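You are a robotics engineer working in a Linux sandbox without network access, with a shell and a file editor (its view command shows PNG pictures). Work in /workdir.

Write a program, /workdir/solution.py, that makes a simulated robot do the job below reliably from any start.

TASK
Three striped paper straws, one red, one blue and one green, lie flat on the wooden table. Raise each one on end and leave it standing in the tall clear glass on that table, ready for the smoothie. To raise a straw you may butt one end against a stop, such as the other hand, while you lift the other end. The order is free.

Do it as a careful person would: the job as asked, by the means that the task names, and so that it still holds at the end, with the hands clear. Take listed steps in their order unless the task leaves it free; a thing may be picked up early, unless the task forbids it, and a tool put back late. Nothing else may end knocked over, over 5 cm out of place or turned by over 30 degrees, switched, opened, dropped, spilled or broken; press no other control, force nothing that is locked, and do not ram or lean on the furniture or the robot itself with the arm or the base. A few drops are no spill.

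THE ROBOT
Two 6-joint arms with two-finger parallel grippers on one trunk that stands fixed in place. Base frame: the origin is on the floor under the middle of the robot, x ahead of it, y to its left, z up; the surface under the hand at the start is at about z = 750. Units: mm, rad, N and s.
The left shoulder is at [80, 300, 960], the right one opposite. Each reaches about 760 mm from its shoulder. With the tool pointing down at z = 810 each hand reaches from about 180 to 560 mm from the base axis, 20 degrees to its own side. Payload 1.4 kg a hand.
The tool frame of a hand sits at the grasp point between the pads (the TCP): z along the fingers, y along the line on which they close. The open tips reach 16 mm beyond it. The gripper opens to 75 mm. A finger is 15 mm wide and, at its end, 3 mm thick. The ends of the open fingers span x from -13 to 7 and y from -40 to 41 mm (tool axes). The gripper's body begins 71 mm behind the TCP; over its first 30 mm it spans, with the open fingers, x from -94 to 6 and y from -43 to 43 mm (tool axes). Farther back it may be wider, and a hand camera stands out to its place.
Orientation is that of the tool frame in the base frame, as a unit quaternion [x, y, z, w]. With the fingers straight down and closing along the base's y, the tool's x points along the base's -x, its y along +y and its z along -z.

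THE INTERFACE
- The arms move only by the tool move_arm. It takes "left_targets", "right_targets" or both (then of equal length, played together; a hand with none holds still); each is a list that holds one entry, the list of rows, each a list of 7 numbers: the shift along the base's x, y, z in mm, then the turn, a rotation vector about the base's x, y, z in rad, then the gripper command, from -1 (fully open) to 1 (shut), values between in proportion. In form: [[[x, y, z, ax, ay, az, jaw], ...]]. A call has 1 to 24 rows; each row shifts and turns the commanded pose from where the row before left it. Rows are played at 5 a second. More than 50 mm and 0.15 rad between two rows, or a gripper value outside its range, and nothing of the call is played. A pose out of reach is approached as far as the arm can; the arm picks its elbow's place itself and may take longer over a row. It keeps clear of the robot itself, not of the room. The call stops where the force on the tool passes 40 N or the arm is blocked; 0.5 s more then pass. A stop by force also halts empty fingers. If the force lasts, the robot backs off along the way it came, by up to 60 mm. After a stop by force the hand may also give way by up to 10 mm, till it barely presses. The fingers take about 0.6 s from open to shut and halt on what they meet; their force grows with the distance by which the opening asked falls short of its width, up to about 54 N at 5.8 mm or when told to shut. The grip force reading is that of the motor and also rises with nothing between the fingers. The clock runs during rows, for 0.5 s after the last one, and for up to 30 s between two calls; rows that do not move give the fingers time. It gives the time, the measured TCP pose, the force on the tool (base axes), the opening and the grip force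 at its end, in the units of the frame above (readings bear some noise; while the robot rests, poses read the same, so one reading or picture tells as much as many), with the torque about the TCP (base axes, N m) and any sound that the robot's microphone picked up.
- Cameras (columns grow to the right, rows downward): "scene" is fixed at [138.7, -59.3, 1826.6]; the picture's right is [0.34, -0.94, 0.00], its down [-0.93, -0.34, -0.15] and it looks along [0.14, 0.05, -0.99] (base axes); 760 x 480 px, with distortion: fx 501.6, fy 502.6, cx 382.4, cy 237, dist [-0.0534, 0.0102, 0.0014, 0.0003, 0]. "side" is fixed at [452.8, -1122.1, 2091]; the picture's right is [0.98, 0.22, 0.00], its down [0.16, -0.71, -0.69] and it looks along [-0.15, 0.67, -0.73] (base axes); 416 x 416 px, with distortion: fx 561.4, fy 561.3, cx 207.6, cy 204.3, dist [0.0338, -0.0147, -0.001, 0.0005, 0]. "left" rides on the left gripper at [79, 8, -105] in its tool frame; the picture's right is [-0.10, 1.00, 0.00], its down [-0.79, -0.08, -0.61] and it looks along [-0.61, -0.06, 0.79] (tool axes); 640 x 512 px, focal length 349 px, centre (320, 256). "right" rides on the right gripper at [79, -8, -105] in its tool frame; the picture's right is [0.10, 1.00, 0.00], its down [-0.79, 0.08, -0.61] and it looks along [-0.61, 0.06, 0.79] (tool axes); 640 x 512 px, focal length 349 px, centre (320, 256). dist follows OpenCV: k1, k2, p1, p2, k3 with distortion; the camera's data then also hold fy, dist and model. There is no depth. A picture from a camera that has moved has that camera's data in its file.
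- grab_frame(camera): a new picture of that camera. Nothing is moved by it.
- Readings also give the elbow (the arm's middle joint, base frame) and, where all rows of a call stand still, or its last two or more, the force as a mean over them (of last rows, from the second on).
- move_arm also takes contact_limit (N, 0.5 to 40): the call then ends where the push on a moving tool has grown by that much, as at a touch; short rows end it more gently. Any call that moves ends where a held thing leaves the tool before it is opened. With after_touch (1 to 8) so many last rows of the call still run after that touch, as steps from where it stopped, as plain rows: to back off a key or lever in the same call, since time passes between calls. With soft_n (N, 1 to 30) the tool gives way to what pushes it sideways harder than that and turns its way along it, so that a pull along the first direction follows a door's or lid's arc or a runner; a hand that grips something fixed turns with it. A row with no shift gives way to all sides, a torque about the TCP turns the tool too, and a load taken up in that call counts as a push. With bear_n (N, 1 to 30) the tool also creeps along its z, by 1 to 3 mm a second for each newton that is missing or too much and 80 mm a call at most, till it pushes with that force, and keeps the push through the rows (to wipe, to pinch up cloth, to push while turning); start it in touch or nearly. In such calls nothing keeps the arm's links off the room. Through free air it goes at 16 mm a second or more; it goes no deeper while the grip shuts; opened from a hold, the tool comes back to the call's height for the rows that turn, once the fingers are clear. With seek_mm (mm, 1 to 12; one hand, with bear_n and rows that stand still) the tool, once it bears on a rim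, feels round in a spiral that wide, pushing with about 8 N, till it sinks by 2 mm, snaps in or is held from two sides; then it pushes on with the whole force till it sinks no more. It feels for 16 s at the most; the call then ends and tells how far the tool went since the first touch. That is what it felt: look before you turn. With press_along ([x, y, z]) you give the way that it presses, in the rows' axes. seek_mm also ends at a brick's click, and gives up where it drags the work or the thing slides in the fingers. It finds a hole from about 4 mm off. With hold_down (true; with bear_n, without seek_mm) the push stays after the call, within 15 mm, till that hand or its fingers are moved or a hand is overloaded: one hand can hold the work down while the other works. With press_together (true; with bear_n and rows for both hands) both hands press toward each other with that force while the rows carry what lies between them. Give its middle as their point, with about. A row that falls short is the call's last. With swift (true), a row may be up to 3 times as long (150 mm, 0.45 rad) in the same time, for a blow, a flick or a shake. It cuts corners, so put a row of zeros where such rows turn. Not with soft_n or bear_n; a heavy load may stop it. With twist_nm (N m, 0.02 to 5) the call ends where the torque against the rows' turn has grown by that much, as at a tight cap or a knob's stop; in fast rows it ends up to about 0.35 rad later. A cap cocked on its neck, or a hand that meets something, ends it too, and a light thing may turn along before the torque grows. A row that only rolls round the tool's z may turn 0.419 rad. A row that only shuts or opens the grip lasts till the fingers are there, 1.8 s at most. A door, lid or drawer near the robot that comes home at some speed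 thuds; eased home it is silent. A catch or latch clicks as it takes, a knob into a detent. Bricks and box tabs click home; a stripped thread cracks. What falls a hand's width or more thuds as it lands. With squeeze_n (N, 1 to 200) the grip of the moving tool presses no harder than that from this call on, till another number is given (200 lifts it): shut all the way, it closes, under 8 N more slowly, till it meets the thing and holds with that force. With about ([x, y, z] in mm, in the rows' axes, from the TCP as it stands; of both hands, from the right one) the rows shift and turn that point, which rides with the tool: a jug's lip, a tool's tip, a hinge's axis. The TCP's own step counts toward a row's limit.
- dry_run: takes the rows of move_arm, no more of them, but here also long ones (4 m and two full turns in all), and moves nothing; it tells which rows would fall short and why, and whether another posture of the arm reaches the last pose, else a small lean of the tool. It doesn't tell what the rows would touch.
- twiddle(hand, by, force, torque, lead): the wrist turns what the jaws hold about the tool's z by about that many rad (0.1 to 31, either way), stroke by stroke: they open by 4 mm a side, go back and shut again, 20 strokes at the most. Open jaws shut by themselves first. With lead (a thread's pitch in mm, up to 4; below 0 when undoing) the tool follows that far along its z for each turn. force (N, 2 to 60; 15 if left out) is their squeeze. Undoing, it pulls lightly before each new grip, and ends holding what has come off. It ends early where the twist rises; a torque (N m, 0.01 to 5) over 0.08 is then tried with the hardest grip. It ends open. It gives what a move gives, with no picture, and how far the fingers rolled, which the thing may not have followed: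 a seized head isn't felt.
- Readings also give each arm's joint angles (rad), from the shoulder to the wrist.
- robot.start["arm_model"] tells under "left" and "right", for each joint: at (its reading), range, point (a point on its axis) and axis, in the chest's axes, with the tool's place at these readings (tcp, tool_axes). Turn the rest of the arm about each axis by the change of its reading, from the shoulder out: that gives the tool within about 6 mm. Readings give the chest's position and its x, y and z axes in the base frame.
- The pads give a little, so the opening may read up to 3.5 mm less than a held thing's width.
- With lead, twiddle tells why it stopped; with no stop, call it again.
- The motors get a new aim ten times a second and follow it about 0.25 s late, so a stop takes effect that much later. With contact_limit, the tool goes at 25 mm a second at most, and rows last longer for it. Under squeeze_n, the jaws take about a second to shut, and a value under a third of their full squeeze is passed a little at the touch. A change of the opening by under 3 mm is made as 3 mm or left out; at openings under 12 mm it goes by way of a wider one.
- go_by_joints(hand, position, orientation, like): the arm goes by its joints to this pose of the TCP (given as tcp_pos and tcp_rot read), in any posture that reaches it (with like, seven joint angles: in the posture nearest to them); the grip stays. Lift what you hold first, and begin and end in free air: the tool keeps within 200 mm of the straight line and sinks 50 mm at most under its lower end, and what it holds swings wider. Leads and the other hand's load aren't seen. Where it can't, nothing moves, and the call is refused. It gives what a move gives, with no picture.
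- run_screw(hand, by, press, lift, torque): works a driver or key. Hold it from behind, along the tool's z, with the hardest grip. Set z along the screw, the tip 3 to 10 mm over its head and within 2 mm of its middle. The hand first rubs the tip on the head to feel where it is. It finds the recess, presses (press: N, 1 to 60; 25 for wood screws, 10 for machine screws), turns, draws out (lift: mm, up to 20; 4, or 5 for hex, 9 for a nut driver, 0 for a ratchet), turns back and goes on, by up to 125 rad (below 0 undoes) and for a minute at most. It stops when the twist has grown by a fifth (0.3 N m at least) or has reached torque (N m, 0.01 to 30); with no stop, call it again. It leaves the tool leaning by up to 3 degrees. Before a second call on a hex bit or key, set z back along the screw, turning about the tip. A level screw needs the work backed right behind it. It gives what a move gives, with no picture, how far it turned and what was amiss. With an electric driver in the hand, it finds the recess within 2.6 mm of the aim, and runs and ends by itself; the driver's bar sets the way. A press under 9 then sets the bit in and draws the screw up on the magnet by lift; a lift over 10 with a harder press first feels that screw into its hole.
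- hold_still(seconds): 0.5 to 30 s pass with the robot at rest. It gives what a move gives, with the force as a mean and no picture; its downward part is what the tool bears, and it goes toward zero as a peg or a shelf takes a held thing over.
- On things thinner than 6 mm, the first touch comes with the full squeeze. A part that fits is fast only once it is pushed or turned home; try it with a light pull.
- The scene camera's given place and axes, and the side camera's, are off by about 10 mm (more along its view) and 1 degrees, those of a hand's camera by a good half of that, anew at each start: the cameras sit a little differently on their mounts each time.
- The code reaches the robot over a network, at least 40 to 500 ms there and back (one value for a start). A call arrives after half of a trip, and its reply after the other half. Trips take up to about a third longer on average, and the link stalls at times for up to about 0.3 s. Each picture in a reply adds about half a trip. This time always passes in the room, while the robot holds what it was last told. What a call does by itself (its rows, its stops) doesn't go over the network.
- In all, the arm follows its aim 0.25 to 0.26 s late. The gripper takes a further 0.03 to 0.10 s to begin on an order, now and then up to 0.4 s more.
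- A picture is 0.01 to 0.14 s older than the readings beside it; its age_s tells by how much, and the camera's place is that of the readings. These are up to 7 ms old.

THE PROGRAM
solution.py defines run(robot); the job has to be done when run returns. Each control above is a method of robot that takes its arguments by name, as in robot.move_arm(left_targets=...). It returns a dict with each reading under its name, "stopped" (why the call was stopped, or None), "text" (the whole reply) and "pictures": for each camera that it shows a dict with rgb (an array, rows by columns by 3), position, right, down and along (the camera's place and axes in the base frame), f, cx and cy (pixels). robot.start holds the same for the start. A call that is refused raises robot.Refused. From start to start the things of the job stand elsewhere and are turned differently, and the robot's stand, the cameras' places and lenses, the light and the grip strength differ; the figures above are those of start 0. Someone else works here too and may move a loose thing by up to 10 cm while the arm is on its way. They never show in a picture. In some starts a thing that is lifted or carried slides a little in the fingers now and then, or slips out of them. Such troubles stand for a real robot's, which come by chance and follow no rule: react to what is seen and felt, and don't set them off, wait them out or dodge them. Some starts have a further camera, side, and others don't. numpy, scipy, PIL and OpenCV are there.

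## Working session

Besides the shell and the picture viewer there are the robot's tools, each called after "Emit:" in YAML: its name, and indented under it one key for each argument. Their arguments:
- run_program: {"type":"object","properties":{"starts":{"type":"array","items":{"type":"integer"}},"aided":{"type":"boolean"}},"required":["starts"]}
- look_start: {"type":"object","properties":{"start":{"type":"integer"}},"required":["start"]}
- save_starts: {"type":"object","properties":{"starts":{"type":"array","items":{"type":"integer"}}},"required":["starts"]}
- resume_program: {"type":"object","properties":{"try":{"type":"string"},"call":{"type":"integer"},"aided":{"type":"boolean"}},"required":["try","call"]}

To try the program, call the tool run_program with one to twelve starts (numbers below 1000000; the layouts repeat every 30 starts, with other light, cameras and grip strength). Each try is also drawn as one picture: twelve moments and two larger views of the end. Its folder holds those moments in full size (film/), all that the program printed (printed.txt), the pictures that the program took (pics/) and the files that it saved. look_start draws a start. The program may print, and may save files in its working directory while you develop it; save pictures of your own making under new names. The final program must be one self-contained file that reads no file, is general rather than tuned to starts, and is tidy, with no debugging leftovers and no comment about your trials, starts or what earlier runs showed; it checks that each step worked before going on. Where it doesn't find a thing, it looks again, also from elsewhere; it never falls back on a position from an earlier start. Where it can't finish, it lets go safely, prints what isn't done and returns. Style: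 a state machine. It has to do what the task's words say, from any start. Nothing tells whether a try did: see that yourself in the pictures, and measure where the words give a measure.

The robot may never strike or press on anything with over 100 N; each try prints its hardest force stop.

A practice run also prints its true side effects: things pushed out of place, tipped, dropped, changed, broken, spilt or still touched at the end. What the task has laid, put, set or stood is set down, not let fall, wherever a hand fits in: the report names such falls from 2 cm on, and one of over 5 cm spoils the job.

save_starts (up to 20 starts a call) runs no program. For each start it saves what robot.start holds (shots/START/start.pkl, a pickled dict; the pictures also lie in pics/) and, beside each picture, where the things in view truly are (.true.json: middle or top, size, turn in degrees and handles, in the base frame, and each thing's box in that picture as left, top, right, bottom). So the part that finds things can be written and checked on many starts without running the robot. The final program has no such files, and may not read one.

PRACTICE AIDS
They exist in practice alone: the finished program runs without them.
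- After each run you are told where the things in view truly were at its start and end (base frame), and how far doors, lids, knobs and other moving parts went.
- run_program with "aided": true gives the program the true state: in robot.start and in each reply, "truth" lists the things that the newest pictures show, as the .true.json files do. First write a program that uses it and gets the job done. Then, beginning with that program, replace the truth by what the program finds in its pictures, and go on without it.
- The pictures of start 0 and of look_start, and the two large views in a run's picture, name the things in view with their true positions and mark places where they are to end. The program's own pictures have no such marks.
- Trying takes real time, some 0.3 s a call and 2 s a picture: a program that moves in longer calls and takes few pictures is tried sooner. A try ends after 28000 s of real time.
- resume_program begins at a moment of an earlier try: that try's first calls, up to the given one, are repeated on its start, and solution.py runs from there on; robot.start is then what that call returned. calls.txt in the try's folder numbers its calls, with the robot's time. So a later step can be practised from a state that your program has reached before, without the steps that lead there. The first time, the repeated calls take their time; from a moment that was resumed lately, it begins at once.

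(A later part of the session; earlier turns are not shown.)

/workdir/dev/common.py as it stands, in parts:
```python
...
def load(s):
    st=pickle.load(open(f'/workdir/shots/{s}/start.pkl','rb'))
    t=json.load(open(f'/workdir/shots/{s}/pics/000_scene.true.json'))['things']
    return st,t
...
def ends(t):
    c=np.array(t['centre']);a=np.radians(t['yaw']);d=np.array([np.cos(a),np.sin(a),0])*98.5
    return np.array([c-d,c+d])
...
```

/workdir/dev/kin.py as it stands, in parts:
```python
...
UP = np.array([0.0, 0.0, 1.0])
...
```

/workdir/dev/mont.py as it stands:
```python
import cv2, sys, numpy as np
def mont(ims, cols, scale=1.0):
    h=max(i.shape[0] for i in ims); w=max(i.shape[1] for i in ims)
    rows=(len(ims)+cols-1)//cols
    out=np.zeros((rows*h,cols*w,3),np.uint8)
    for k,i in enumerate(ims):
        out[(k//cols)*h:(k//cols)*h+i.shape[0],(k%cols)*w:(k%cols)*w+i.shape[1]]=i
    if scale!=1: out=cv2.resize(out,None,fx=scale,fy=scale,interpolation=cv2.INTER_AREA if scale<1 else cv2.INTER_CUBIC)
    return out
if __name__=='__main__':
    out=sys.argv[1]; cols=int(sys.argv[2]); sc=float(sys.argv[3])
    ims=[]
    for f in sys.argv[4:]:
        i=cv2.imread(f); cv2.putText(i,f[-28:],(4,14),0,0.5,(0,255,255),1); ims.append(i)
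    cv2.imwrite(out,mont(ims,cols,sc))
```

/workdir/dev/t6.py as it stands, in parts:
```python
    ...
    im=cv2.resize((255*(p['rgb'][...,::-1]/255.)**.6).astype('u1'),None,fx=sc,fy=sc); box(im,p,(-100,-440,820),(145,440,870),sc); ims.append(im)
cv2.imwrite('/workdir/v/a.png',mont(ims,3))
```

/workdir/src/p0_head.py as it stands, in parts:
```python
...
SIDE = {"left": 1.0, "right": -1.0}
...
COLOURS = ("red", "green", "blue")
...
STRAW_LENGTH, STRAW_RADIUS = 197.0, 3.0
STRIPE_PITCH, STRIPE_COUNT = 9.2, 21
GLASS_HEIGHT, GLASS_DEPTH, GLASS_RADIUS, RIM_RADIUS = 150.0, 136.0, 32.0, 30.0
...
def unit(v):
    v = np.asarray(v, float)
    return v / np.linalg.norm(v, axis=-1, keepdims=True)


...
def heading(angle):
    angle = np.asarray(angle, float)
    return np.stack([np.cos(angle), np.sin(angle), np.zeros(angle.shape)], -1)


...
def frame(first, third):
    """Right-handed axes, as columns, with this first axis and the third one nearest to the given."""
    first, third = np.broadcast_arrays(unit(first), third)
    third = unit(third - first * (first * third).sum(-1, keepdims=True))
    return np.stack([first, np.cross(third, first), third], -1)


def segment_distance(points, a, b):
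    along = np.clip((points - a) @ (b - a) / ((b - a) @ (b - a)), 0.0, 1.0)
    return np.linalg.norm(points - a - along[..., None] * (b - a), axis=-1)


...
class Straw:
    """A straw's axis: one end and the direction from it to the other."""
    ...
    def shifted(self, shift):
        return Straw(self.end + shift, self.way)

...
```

```bash
cd /workdir; cat > src/p3_vision.py <<'E'
# ---------------------------------------------------------------- seeing

# How much darker than the white paper each stripe is in log red, green and blue.
STRIPE_SHADE = {"red": unit([0.25, 1.0, 0.95]), "green": unit([1.0, 0.55, 0.9]), "blue": unit([1.0, 0.72, 0.33])}
END_MARGIN = (STRAW_LENGTH - (STRIPE_COUNT - 1) * STRIPE_PITCH) / 2


class View:
    """A picture with its camera. The shift corrects the camera's given place."""

    def __init__(self, picture, shift=0.0):
        self.rgb = np.asarray(picture["rgb"])
        self.shade = np.log(self.rgb.astype(np.float32) + 14.0)
        self.place = np.asarray(picture["position"], float) + shift
        self.axes = frame(np.asarray(picture["right"], float), np.asarray(picture["along"], float))
        self.focal = np.array([picture["f"], picture.get("fy", picture["f"])], float)
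        self.centre = np.array([picture["cx"], picture["cy"]], float) - 0.5
        self.lens = np.asarray(picture.get("dist", np.zeros(5)), float)

    def pixels(self, points):
        local = (points - self.place) @ self.axes
        flat = local[..., :2] / np.maximum(local[..., 2:], 1e-3)
        x, y = np.clip(flat[..., 0], -1.5, 1.5), np.clip(flat[..., 1], -1.5, 1.5)
        k1, k2, p1, p2, k3 = self.lens
        r = x * x + y * y
        gain = 1 + r * (k1 + r * (k2 + r * k3))
        bent = [x * gain + 2 * p1 * x * y + p2 * (r + 2 * x * x), y * gain + p1 * (r + 2 * y * y) + 2 * p2 * x * y]
        return np.stack(bent, -1) * self.focal + self.centre

    def shows(self, points, margin=1.0):
        at = self.pixels(points)
        return ((at >= margin) & (at <= np.array(self.rgb.shape[1::-1]) - 1 - margin)).all(-1)

    def sample(self, points, image=None):
        """The picture at a two-dimensional grid of points."""
        at = self.pixels(points).astype(np.float32)
        return cv2.remap(self.shade if image is None else image, at[..., 0], at[..., 1], cv2.INTER_CUBIC,
                         borderMode=cv2.BORDER_REPLICATE)

    def plan_view(self, height, step, image=None):
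        """The picture redrawn on a level plane over the table, and the plane's points."""
        x, y = np.meshgrid(np.arange(90.0, 940.0, step), np.arange(-560.0, 560.0, step), indexing="ij")
        points = np.stack([x, y, np.full(x.shape, height)], -1)
        return self.sample(points, image), points


def peak_offset(values, index):
    """Where the parabola through a peak and its two neighbours has its top, from the peak."""
    if not 0 < index < len(values) - 1:
        return 0.0
    before, top, after = values[index - 1:index + 2]
    return float(np.clip(0.5 * (after - before) / max(2 * top - before - after, 1e-9), -0.5, 0.5))


def stripe_wave(image, step, periods=3):
    """The complex strength of stripes that follow one another along the image's rows."""
    half = int(periods * STRIPE_PITCH / step / 2)
    along = np.arange(-half, half + 1)
    window = np.cos(along * np.pi / (2 * half + 2)) ** 2
    wave = np.exp(2j * np.pi * along * step / STRIPE_PITCH)
    kernel = 2 * window * (wave - np.average(wave, weights=window)) / window.sum()
    across = cv2.getGaussianKernel(2 * int(3 / step) + 1, 1.2 / step)
    real, imaginary = (cv2.sepFilter2D(image, cv2.CV_32F, part, across) for part in (kernel.real, kernel.imag))
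    return real + 1j * imaginary


def thin_stripes(image, step):
    """The strength of stripes that lie in a band no wider than a straw, with diminishing returns."""
    strength = np.abs(stripe_wave(image, step))
    aside = int(round(7.0 / step))
    flanks = np.minimum(np.roll(strength, aside, 0), np.roll(strength, -aside, 0))
    return np.sqrt(strength + 0.01) - np.sqrt(0.5 * flanks + 0.25 * (np.roll(strength, aside, 0)
                                                                      + np.roll(strength, -aside, 0)) + 0.01)


@dataclass
class Sighting:
    """A straw found in a picture. Its end is worked out from the first stripe seen."""
    straw: Straw
    stripes: int
    span: float
    colour: str
    contrast: float
    misfit: float

    @property
    def whole(self):
        return self.span > (STRIPE_COUNT - 1.5) * STRIPE_PITCH


class Band:
    """A picture redrawn along a line: columns run with the line, rows across it."""
    STEP = 0.6

    def __init__(self, view, line, reach, width, flat):
        self.line = line
        self.across = unit(np.cross(line.way, UP if flat else line.middle - view.place))
        self.along = np.arange(reach[0], reach[1], self.STEP)
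        self.aside = np.arange(-int(width / self.STEP), int(width / self.STEP) + 1) * self.STEP
        points = self.points(self.along[None, :], self.aside[:, None])
        self.image, self.shown = view.sample(points), view.shows(points)

    def points(self, along, aside):
        return self.line.at(along) + np.multiply.outer(aside, self.across)

    def striped_lines(self, shade, angle, count):
        """The most likely striped lines of this shade, best first."""
        evidence = thin_stripes(self.image @ shade.astype(np.float32), self.STEP) * self.shown
        evidence = np.maximum(evidence, -0.03).astype(np.float32)[:, ::4]
        along = self.along[::4] - self.along.mean()
        slopes = np.tan(np.arange(-angle, angle + 0.005, 0.01))
        rows, columns = np.indices(evidence.shape, dtype=np.float32)
        votes = np.array([cv2.remap(evidence, columns, rows + (slope * along / self.STEP).astype(np.float32),
                                    cv2.INTER_LINEAR).sum(1) for slope in slopes])
        peaks = np.argwhere(votes == ndimage.maximum_filter(votes, (13, 11)))
        lines = []
        for turned, row in sorted(peaks, key=lambda peak: -votes[tuple(peak)])[:count]:
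            offset = self.aside[row] - slopes[turned] * self.along.mean()
            lines.append(Straw(self.points(0.0, offset), unit(self.line.way + slopes[turned] * self.across)))
        return lines

    def stripe_points(self, shade):
        """The middles of the stripes that lie in a row along the band, their numbers and their shade."""
        grey = self.image @ shade.astype(np.float32)
        wave = stripe_wave(grey, self.STEP, 2)
        core = np.abs(self.aside) < 1.6
        profile = self.image[core].mean(0)
        smooth = ndimage.gaussian_filter1d(profile, 1.0 / self.STEP, axis=0, mode="nearest")
        reach = int(round(0.45 * STRIPE_PITCH / self.STEP))
        before, after = np.roll(smooth, reach, 0), np.roll(smooth, -reach, 0)
        dip = (before + after) / 2 - smooth
        depth = np.minimum(before @ shade, after @ shade) - smooth @ shade
        response = dip @ shade
        shown = ndimage.minimum_filter1d(self.shown[core].all(0), 2 * reach + 1, mode="constant")
        peaks = np.flatnonzero((response == ndimage.maximum_filter1d(response, 2 * reach + 1)) & shown & (depth > 0))
        if len(peaks) < 4:
            return None
        usual = np.sort(response[peaks])[-min(5, len(peaks))]
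        peaks = peaks[response[peaks] > 0.25 * usual]
        along = self.along[peaks] + self.STEP * np.array([peak_offset(response, peak) for peak in peaks])
        chosen, numbers = longest_row(along)
        if len(chosen) < 4:
            return None
        weight = np.abs(wave[:, peaks[chosen]])
        weight = np.maximum(weight - 0.4 * weight.max(0), 0.0)
        aside = self.aside @ weight / weight.sum(0)
        return self.points(along[chosen], aside), numbers, np.median(dip[peaks[chosen]], axis=0)


def longest_row(places):
    """The longest run of evenly spaced places, bridging short gaps: their indices and their numbers in it."""
    best = ([], [])
    for first in range(len(places) - 1):
        pitch = places[first + 1] - places[first]
        if not 0.65 < pitch / STRIPE_PITCH < 1.45:
            continue
        chosen, numbers = [first, first + 1], [0, 1]
        for index in range(first + 2, len(places)):
            steps = (places[index] - places[chosen[-1]]) / pitch
            if 1 <= round(steps) <= 4 and abs(steps - round(steps)) < 0.22:
                chosen.append(index)
                numbers.append(numbers[-1] + round(steps))
                back = max(0, len(chosen) - 5)
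                pitch = (places[index] - places[chosen[back]]) / (numbers[-1] - numbers[back])
        while len(chosen) > 2 and numbers[-1] - numbers[-2] > 1:
            chosen, numbers = chosen[:-1], numbers[:-1]
        if len(chosen) > len(best[0]):
            best = (chosen, numbers)
    return np.array(best[0], int), np.array(best[1], float)


def fit_stripes(view, points, numbers, guess, flat):
    """The line in space whose evenly spaced stripes appear where these points do, and the misfit in pixels."""
    seen, middle = view.pixels(points), points.mean(0)
    along = (numbers - numbers.mean()) * STRIPE_PITCH
    across = frame(guess.way, view.place - middle)[:, 1:]

    def line(x):
        return Straw(middle + x[:3], unit(guess.way + across @ x[3:]))

    def misses(x):
        fitted = line(x)
        held_to = [x[2] / 0.5, fitted.way[2] / 0.002] if flat else np.r_[x[:3] / 40.0, x[3:] / 0.08]
        return np.r_[(view.pixels(fitted.at(along)) - seen).ravel() / 0.3, held_to]

    result = least_squares(misses, np.zeros(5), loss="soft_l1", x_scale=[1, 1, 1, 0.01, 0.01])
    face = line(result.x)
    misfit = 0.3 * np.median(np.linalg.norm(result.fun[:2 * len(along)].reshape(-1, 2), axis=1))
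    return Straw(face.at(along[0] - END_MARGIN), face.way), misfit


def colour_of(shade):
    return max(COLOURS, key=lambda colour: shade @ STRIPE_SHADE[colour])


def trace_straw(view, line, shade, reach, flat=False):
    """Follow the stripes along a line that lies on a straw in the picture."""
    for _ in range(3):
        found = Band(view, line, reach, 5.0, flat).stripe_points(shade)
        if found is None:
            return None
        points, numbers, stripe = found
        line, misfit = fit_stripes(view, points, numbers, line, flat)
        reach = (-45.0, STRAW_LENGTH + 25.0)
    axis = line.shifted(-STRAW_RADIUS * frame(line.way, view.place - line.middle)[:, 2])
    return Sighting(axis, len(numbers), numbers[-1] * STRIPE_PITCH, colour_of(stripe), stripe @ shade, misfit)


def find_straw(view, guess, colour, width, angle, lying=False, least=5):
    """Measure in space the straw of this colour that lies within a width and an angle of the guess."""
    shade, reach = STRIPE_SHADE[colour], (-20.0 - width, STRAW_LENGTH + 20.0 + width)
    best = None
    for line in Band(view, guess, reach, width + 100.0 * angle, lying).striped_lines(shade, angle, 4):
        sighting = trace_straw(view, line, shade, reach)
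        if (sighting and sighting.colour == colour and sighting.stripes >= least and sighting.misfit < 0.9
                and sighting.contrast > 0.1 and (best is None or sighting.stripes > best.stripes)):
            best = sighting
    return best


def lying_straws(view):
    """Search a picture for striped straws that lie on the table."""
    step = 1.5
    image, points = view.plan_view(TABLE_Z + 2 * STRAW_RADIUS, step)
    grey = image.mean(-1)
    size = int(np.hypot(*grey.shape))
    best, best_angle = np.zeros(grey.shape, np.float32), np.zeros(grey.shape, np.float32)
    for angle in np.arange(0.0, 180.0, 3.0):
        warp = cv2.getRotationMatrix2D((grey.shape[1] / 2, grey.shape[0] / 2), angle, 1.0)
        warp[:, 2] += size / 2 - np.array(grey.shape[::-1]) / 2
        evidence = thin_stripes(cv2.warpAffine(grey, warp, (size, size), borderMode=cv2.BORDER_REPLICATE), step)
        evidence = cv2.blur(evidence, (int(120 / step), 1))
        evidence = cv2.warpAffine(evidence, warp, grey.shape[::-1], flags=cv2.WARP_INVERSE_MAP | cv2.INTER_LINEAR)
        best_angle[evidence > best] = angle
        best = np.maximum(best, evidence)
    best *= view.shows(points)
    sightings = []
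    for _ in range(8):
        at = np.unravel_index(np.argmax(best), best.shape)
        if best[at] < 0.035:
            break
        way = heading(np.radians(90.0 - best_angle[at]))
        line = Straw(points[at] - way * STRAW_LENGTH / 2, way)
        sighting = trace_straw(view, line, unit([1, 1, 1]), (-70.0, STRAW_LENGTH + 70.0), flat=True)
        if sighting and sighting.stripes >= 8 and sighting.misfit < 0.6:
            sightings.append(sighting)
            best[segment_distance(points, sighting.straw.end, sighting.straw.at(sighting.span + 10.0)) < 14.0] = 0
        best[segment_distance(points, line.at(50.0), line.at(150.0)) < 10.0] = 0
    return sightings


E
cat > dev/lib.py <<'E'
import sys,time,glob,os
sys.path.insert(0,'/workdir/dev')
for f in sorted(glob.glob('/workdir/src/p*.py')): exec(compile(open(f).read(),f,'exec'))
from common import load, ends, overlay
from mont import mont
import pickle, json
np.set_printoptions(precision=2,suppress=True,linewidth=200)
def truth_straws(t):
    out={}
    for c,th in zip(('red','blue','green'),[x for x in t if 'straw' in x['name']]):
        e=ends(th); out[c]=Straw(e[0],unit(e[1]-e[0]))
    return out
def truth_rim(t):
    g=[x for x in t if 'glass' in x['name']][0]; return np.array(g['centre'][:2]+[900.])
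E
cat > dev/t7.py <<'E'
from lib import *
for s in range(40):
    st,t=load(s); v=View(st['pictures']['scene']); T=truth_straws(t)
    t0=time.time(); S=lying_straws(v); line=f'{s} {time.time()-t0:.1f}s '
    for g in S:
        c=min(T,key=lambda c:segment_distance(g.straw.at(g.span/2),T[c].end,T[c].far_end))
        line+=f"| {g.colour[0]}{'' if c==g.colour else '!'+c[0]} n{g.stripes}/{g.span/STRIPE_PITCH+1:.0f} c{g.contrast:.2f} m{g.misfit:.2f} {np.round(g.straw.middle-T[c].middle)[:2]} "
    print(line)
E
cd dev; python3 t7.py
```

```text
0 1.7s | r n22/22 c0.65 m0.53 [-12.   3.] | g!b n23/23 c0.66 m0.58 [-17.  11.] | g!b n23/23 c0.66 m0.60 [-17.  10.] | r n22/22 c0.66 m0.55 [-12.   3.] 
1 1.5s | r n23/23 c0.71 m0.30 [ 28. -18.] 
2 1.6s | r n23/23 c0.73 m0.20 [-19.  -9.] | g n23/23 c0.74 m0.28 [-17. -13.] | g!b n22/22 c0.69 m0.44 [ -5. -10.] | g!b n23/23 c0.68 m0.41 [ -6. -10.] | g n23/23 c0.73 m0.28 [-18. -13.] | g!b n23/23 c0.67 m0.37 [ -5. -10.] | g!b n23/23 c0.67 m0.50 [ -6. -10.] | r n23/23 c0.73 m0.20 [-19.  -9.] 
3 1.6s | g!b n23/23 c0.63 m0.30 [ -9. -12.] | g n23/23 c0.61 m0.53 [ -7. -18.] | r n23/23 c0.61 m0.25 [-2.  0.] | g n23/23 c0.61 m0.50 [ -6. -19.] | g n23/23 c0.61 m0.53 [ -6. -18.] | g!b n23/23 c0.63 m0.30 [ -9. -12.] | g!b n24/24 c0.63 m0.32 [ -9. -11.] 
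4 1.5s | g!b n23/23 c1.04 m0.43 [-17.   3.] | r n24/24 c1.07 m0.37 [-15.  -8.] | g n19/19 c0.90 m0.47 [ 16. -25.] | r n24/24 c1.06 m0.39 [-15.  -8.] | g!b n20/20 c1.03 m0.44 [10.  5.] | r n24/24 c1.07 m0.38 [-15.  -8.] 
5 1.6s | g!b n22/22 c0.93 m0.58 [ 7. -5.] | g n23/23 c0.70 m0.43 [  9. -14.] | r n23/23 c0.78 m0.46 [ 4. -2.] | g n23/23 c0.71 m0.43 [  9. -14.] | r n22/22 c0.79 m0.52 [ 3. -1.] | r n23/23 c0.78 m0.53 [ 3. -2.] | g n23/23 c0.71 m0.46 [  9. -14.] | g!b n22/22 c0.93 m0.59 [ 7. -5.] 
6 1.5s | g!b n23/23 c0.88 m0.49 [-13.  -2.] | g n24/24 c0.97 m0.24 [-8. -7.] | g!b n23/23 c0.89 m0.49 [-13.  -2.] | g!b n24/24 c0.89 m0.46 [-13.  -2.] 
7 1.5s | g n24/24 c0.59 m0.51 [-10.  30.] | r n22/22 c0.62 m0.28 [-5. 22.] | g n23/23 c0.60 m0.53 [-6. 22.] 
8 1.5s | g!b n24/24 c0.96 m0.49 [-18. -31.] | r n23/23 c0.91 m0.27 [-21. -28.] | g!b n23/23 c0.98 m0.23 [-11. -42.] | r n23/23 c0.91 m0.35 [-21. -28.] | r n23/23 c0.91 m0.35 [-21. -28.] 
9 1.5s | g n23/23 c0.60 m0.38 [-9. 18.] | r n23/23 c0.50 m0.20 [-2. 15.] | g n23/23 c0.59 m0.40 [-9. 18.] | r n23/23 c0.50 m0.20 [-2. 15.] 
10 1.4s 
11 1.6s | g!b n22/22 c0.76 m0.21 [ -8. -26.] | g n24/24 c0.66 m0.44 [-20. -22.] | g n24/24 c0.65 m0.45 [-20. -22.] | g n23/23 c0.65 m0.53 [-20. -22.] | g n24/24 c0.65 m0.44 [-20. -22.] 
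12 1.5s | g!b n16/16 c0.79 m0.28 [-11.  28.] 
13 1.5s | r n24/24 c0.91 m0.46 [35. 21.] | r n24/24 c0.90 m0.44 [35. 21.] | r n24/24 c0.91 m0.51 [34. 21.] | g!b n22/24 c0.94 m0.22 [30. 18.] 
14 1.6s | g n23/23 c0.83 m0.25 [-11.   9.] | r n23/23 c0.74 m0.16 [-16.  22.] | r n23/23 c0.74 m0.18 [-15.  22.] | r n23/23 c0.75 m0.22 [-16.  21.] | r n23/23 c0.74 m0.39 [-16.  21.] 
15 1.7s | g!b n24/24 c0.89 m0.55 [-21.  -6.] | g n24/24 c0.83 m0.28 [ -9. -28.] | r n23/23 c0.79 m0.28 [ 1. -4.] | r n23/23 c0.78 m0.27 [ 1. -3.] | g n24/24 c0.84 m0.27 [ -9. -29.] | r n23/23 c0.79 m0.37 [ 0. -4.] 
16 1.8s | g!b n23/23 c0.70 m0.41 [-11.  -4.] | r n22/22 c0.55 m0.25 [  4. -18.] | g!b n23/23 c0.70 m0.42 [-11.  -4.] | g n23/23 c0.60 m0.39 [ -2. -12.] | g n23/23 c0.59 m0.53 [ -2. -10.] | g!b n23/23 c0.69 m0.55 [-10.  -4.] | g n23/23 c0.60 m0.46 [ -2. -11.] | g!b n23/23 c0.70 m0.53 [-10.  -4.] 
17 1.6s 
18 1.7s | r n24/24 c0.83 m0.26 [  0. -13.] | g n24/24 c0.80 m0.26 [12. -2.] | r n24/24 c0.82 m0.27 [  0. -13.] | r n24/24 c0.83 m0.32 [  0. -14.] | g n24/24 c0.80 m0.26 [12. -2.] 
19 1.6s | g!b n22/22 c0.65 m0.52 [ 24. -20.] 
20 1.7s 
21 1.8s | r n23/23 c0.78 m0.51 [-16.  10.] | g!b n22/22 c0.66 m0.19 [-14.   1.] | g n23/23 c0.67 m0.30 [-18.   4.] | g n22/22 c0.65 m0.33 [-11.  -3.] | g n23/23 c0.67 m0.29 [-18.   3.] | g!b n22/22 c0.66 m0.19 [-14.   1.] 
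22 1.9s 
23 2.0s | g!b n22/22 c0.89 m0.18 [-13.  -7.] | r n24/24 c0.84 m0.22 [-23.  11.] | r n24/24 c0.84 m0.22 [-24.  11.] | g!b n22/22 c0.89 m0.18 [-14.  -7.] 
24 2.1s | g!b n24/24 c1.00 m0.27 [ -6. -11.] | g!b n23/23 c1.00 m0.35 [ -6. -11.] 
25 2.1s | r n23/23 c0.68 m0.23 [ 2. 11.] | g!b n23/23 c0.69 m0.25 [-19.   2.] | g n23/23 c0.60 m0.30 [-15.   5.] | g n23/23 c0.61 m0.29 [-15.   5.] | r n23/23 c0.68 m0.23 [ 1. 12.] | g!b n23/23 c0.69 m0.25 [-19.   2.] | r n24/24 c0.66 m0.25 [ 2. 11.] 
26 1.8s 
27 2.0s | g n22/22 c0.67 m0.26 [ -5. -10.] | r n24/24 c0.69 m0.31 [-11.  -9.] | g!b n23/23 c0.74 m0.24 [-11. -20.] | r n24/24 c0.68 m0.32 [-11.  -9.] | g n23/23 c0.67 m0.23 [ -5. -19.] | g!b n23/23 c0.74 m0.24 [-11. -21.] | r n24/24 c0.68 m0.35 [-11. -10.] | r n24/24 c0.68 m0.28 [-11.  -9.] 
28 1.9s | r n24/24 c0.92 m0.22 [6. 7.] 
29 1.9s | r n23/23 c0.76 m0.48 [-22. -25.] | r n23/23 c0.75 m0.59 [-23. -24.] | r n23/23 c0.75 m0.49 [-22. -25.] 
30 2.0s | g!b n23/23 c0.77 m0.29 [ 2. 36.] | r n22/22 c0.83 m0.43 [ 5. 26.] | g n23/23 c0.80 m0.39 [ 9. 13.] | g n24/24 c0.80 m0.44 [ 9. 13.] | g n18/18 c0.73 m0.50 [10. 14.] | g!b n23/23 c0.76 m0.30 [ 2. 36.] | r n22/22 c0.81 m0.43 [ 5. 26.] 
31 2.1s | r n22/22 c0.90 m0.47 [-7.  2.] | g!b n23/23 c0.89 m0.29 [-5.  5.] | g n24/24 c0.81 m0.36 [-17.  -5.] | g n24/24 c0.81 m0.27 [-17.  -5.] | g n24/24 c0.81 m0.40 [-18.  -5.] | g n24/24 c0.81 m0.34 [-17.  -5.] | g!b n23/23 c0.87 m0.29 [-6.  5.] | g!b n9/9 c0.44 m0.26 [  2. 267.] 
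32 2.5s | r n22/22 c0.87 m0.26 [-13.  10.] | g n23/23 c0.85 m0.27 [-10.   6.] | g!b n23/23 c0.78 m0.56 [ 4. 10.] | g!b n23/23 c0.78 m0.44 [ 0. 17.] | g n23/23 c0.85 m0.26 [-10.   6.] | g!b n22/22 c0.79 m0.47 [ 5. 10.] | g!b n24/24 c0.80 m0.48 [-1. 17.] | r n23/23 c0.85 m0.24 [-13.  10.] 
33 2.0s | r n22/22 c0.95 m0.17 [ 17. -22.] | g!b n23/23 c0.92 m0.29 [  2. -20.] | g n24/24 c0.87 m0.38 [ -1. -29.] | g!b n24/24 c0.91 m0.27 [  1. -20.] | g!b n23/23 c0.91 m0.29 [  1. -20.] | r n22/22 c0.95 m0.17 [ 17. -22.] | r n23/23 c0.94 m0.18 [ 12. -14.] 
34 2.1s 
35 2.2s | g n24/24 c0.84 m0.34 [-17. -37.] | g n24/24 c0.84 m0.33 [-17. -38.] | g n24/24 c0.83 m0.39 [-17. -37.] 
36 2.2s | g!b n23/23 c0.68 m0.54 [-0.  7.] | g!b n23/23 c0.67 m0.52 [-0.  7.] | r n23/23 c0.63 m0.27 [-1. 15.] | g n23/23 c0.58 m0.25 [11.  5.] | g!b n23/23 c0.69 m0.55 [-0.  7.] | g n23/23 c0.58 m0.24 [11.  5.] | r n22/22 c0.63 m0.31 [ 7. 11.] 
37 2.1s | r n23/23 c0.89 m0.25 [-31.  21.] | g n24/24 c0.82 m0.29 [-30.  21.] | g n23/23 c0.85 m0.23 [-30.  21.] | g n24/24 c0.82 m0.32 [-30.  21.] | r n21/21 c0.86 m0.29 [-19.  -3.] 
38 2.3s | g!b n24/24 c0.69 m0.39 [ -3. -17.] | r n23/23 c0.62 m0.37 [-12. -17.] | g!b n24/24 c0.68 m0.41 [ -3. -17.] | g n23/23 c0.60 m0.60 [-3. -5.] | g!b n24/24 c0.69 m0.43 [ -3. -17.] | r n23/23 c0.62 m0.37 [-12. -17.] | r n23/23 c0.62 m0.36 [-12. -17.] 
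39 2.2s | g!b n24/24 c0.54 m0.60 [-4. -9.] | r n23/23 c0.46 m0.28 [-15.   2.] | g n24/24 c0.48 m0.58 [-19.  14.] | r n23/23 c0.46 m0.29 [-16.   2.] | g!b n23/23 c0.54 m0.58 [-4. -9.] | r n23/23 c0.46 m0.29 [-16.   2.] 
```

```bash
cd /workdir; sed -i 's/STRIPE_PITCH, STRIPE_COUNT = 9.2, 21/STRIPE_PITCH, STRIPE_COUNT = 8.8, 22/' src/p0_head.py; cat > dev/t8.py <<'E'
from lib import *
import lib
ims=[];sh={c:[] for c in COLOURS};rat=[]
for s in range(40):
    st,t=load(s); T=truth_straws(t)
    for h in SIDE:
        v=View(st['pictures'][h])
        for c,S in T.items():
            if v.shows(S.at(np.linspace(0,197,10))).sum()<6: continue
            best=None
            for line in Band(v,S,(-50,250),45,True).striped_lines(STRIPE_SHADE[c],0.12,1):
                g=trace_straw(v,line,STRIPE_SHADE[c],(-50,250))
            if g is None or g.stripes<12: continue
            b=Band(v,g.straw.shifted(3*frame(g.straw.way,v.place-g.straw.middle)[:,2]),(-20,220),5,False); f=b.stripe_points(STRIPE_SHADE[c]); sh[c].append(unit(f[2]))
            d1=segment_distance(v.place,g.straw.at(-500),g.straw.at(500)); d0=segment_distance(v.place,S.at(-500),S.at(500))
            rat.append(d1/d0)
            if g.stripes>=21 and len(ims)<22:
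                im=cv2.resize((np.exp(b.image)-14).clip(0,255).astype('u1')[...,::-1].copy(),None,fx=4,fy=3,interpolation=cv2.INTER_CUBIC)
                for a in (0,197): x=int((a+20)/0.6*4+2); cv2.line(im,(x,0),(x,8),(0,255,0),1)
                cv2.putText(im,f'{g.stripes} {g.misfit:.2f}',(0,12),0,0.4,(255,255,255),1); ims.append(im)
for c in sh: print(c,len(sh[c]),np.mean(sh[c],0),np.std(sh[c],0))
print(np.median(rat),np.std(rat),len(rat),np.sort(rat))
cv2.imwrite('/workdir/v/a.png',mont(ims,1))
E
cd dev; python3 t8.py
```

```text
red 27 [0.21 0.66 0.72] [0.05 0.01 0.01]
green 5 [0.63 0.41 0.66] [0.01 0.01 0.01]
blue 23 [0.74 0.59 0.32] [0.04 0.02 0.06]
0.9884027509856266 0.02176377214104645 55 [0.95 0.95 0.95 0.96 0.96 0.96 0.97 0.97 0.97 0.97 0.97 0.97 0.97 0.98 0.98 0.98 0.98 0.98 0.98 0.98 0.98 0.98 0.98 0.98 0.98 0.99 0.99 0.99 0.99 0.99 0.99 0.99 0.99 1.   1.   1.   1.   1.   1.
 1.01 1.01 1.01 1.01 1.01 1.01 1.01 1.01 1.02 1.02 1.02 1.02 1.02 1.03 1.04 1.04]
```

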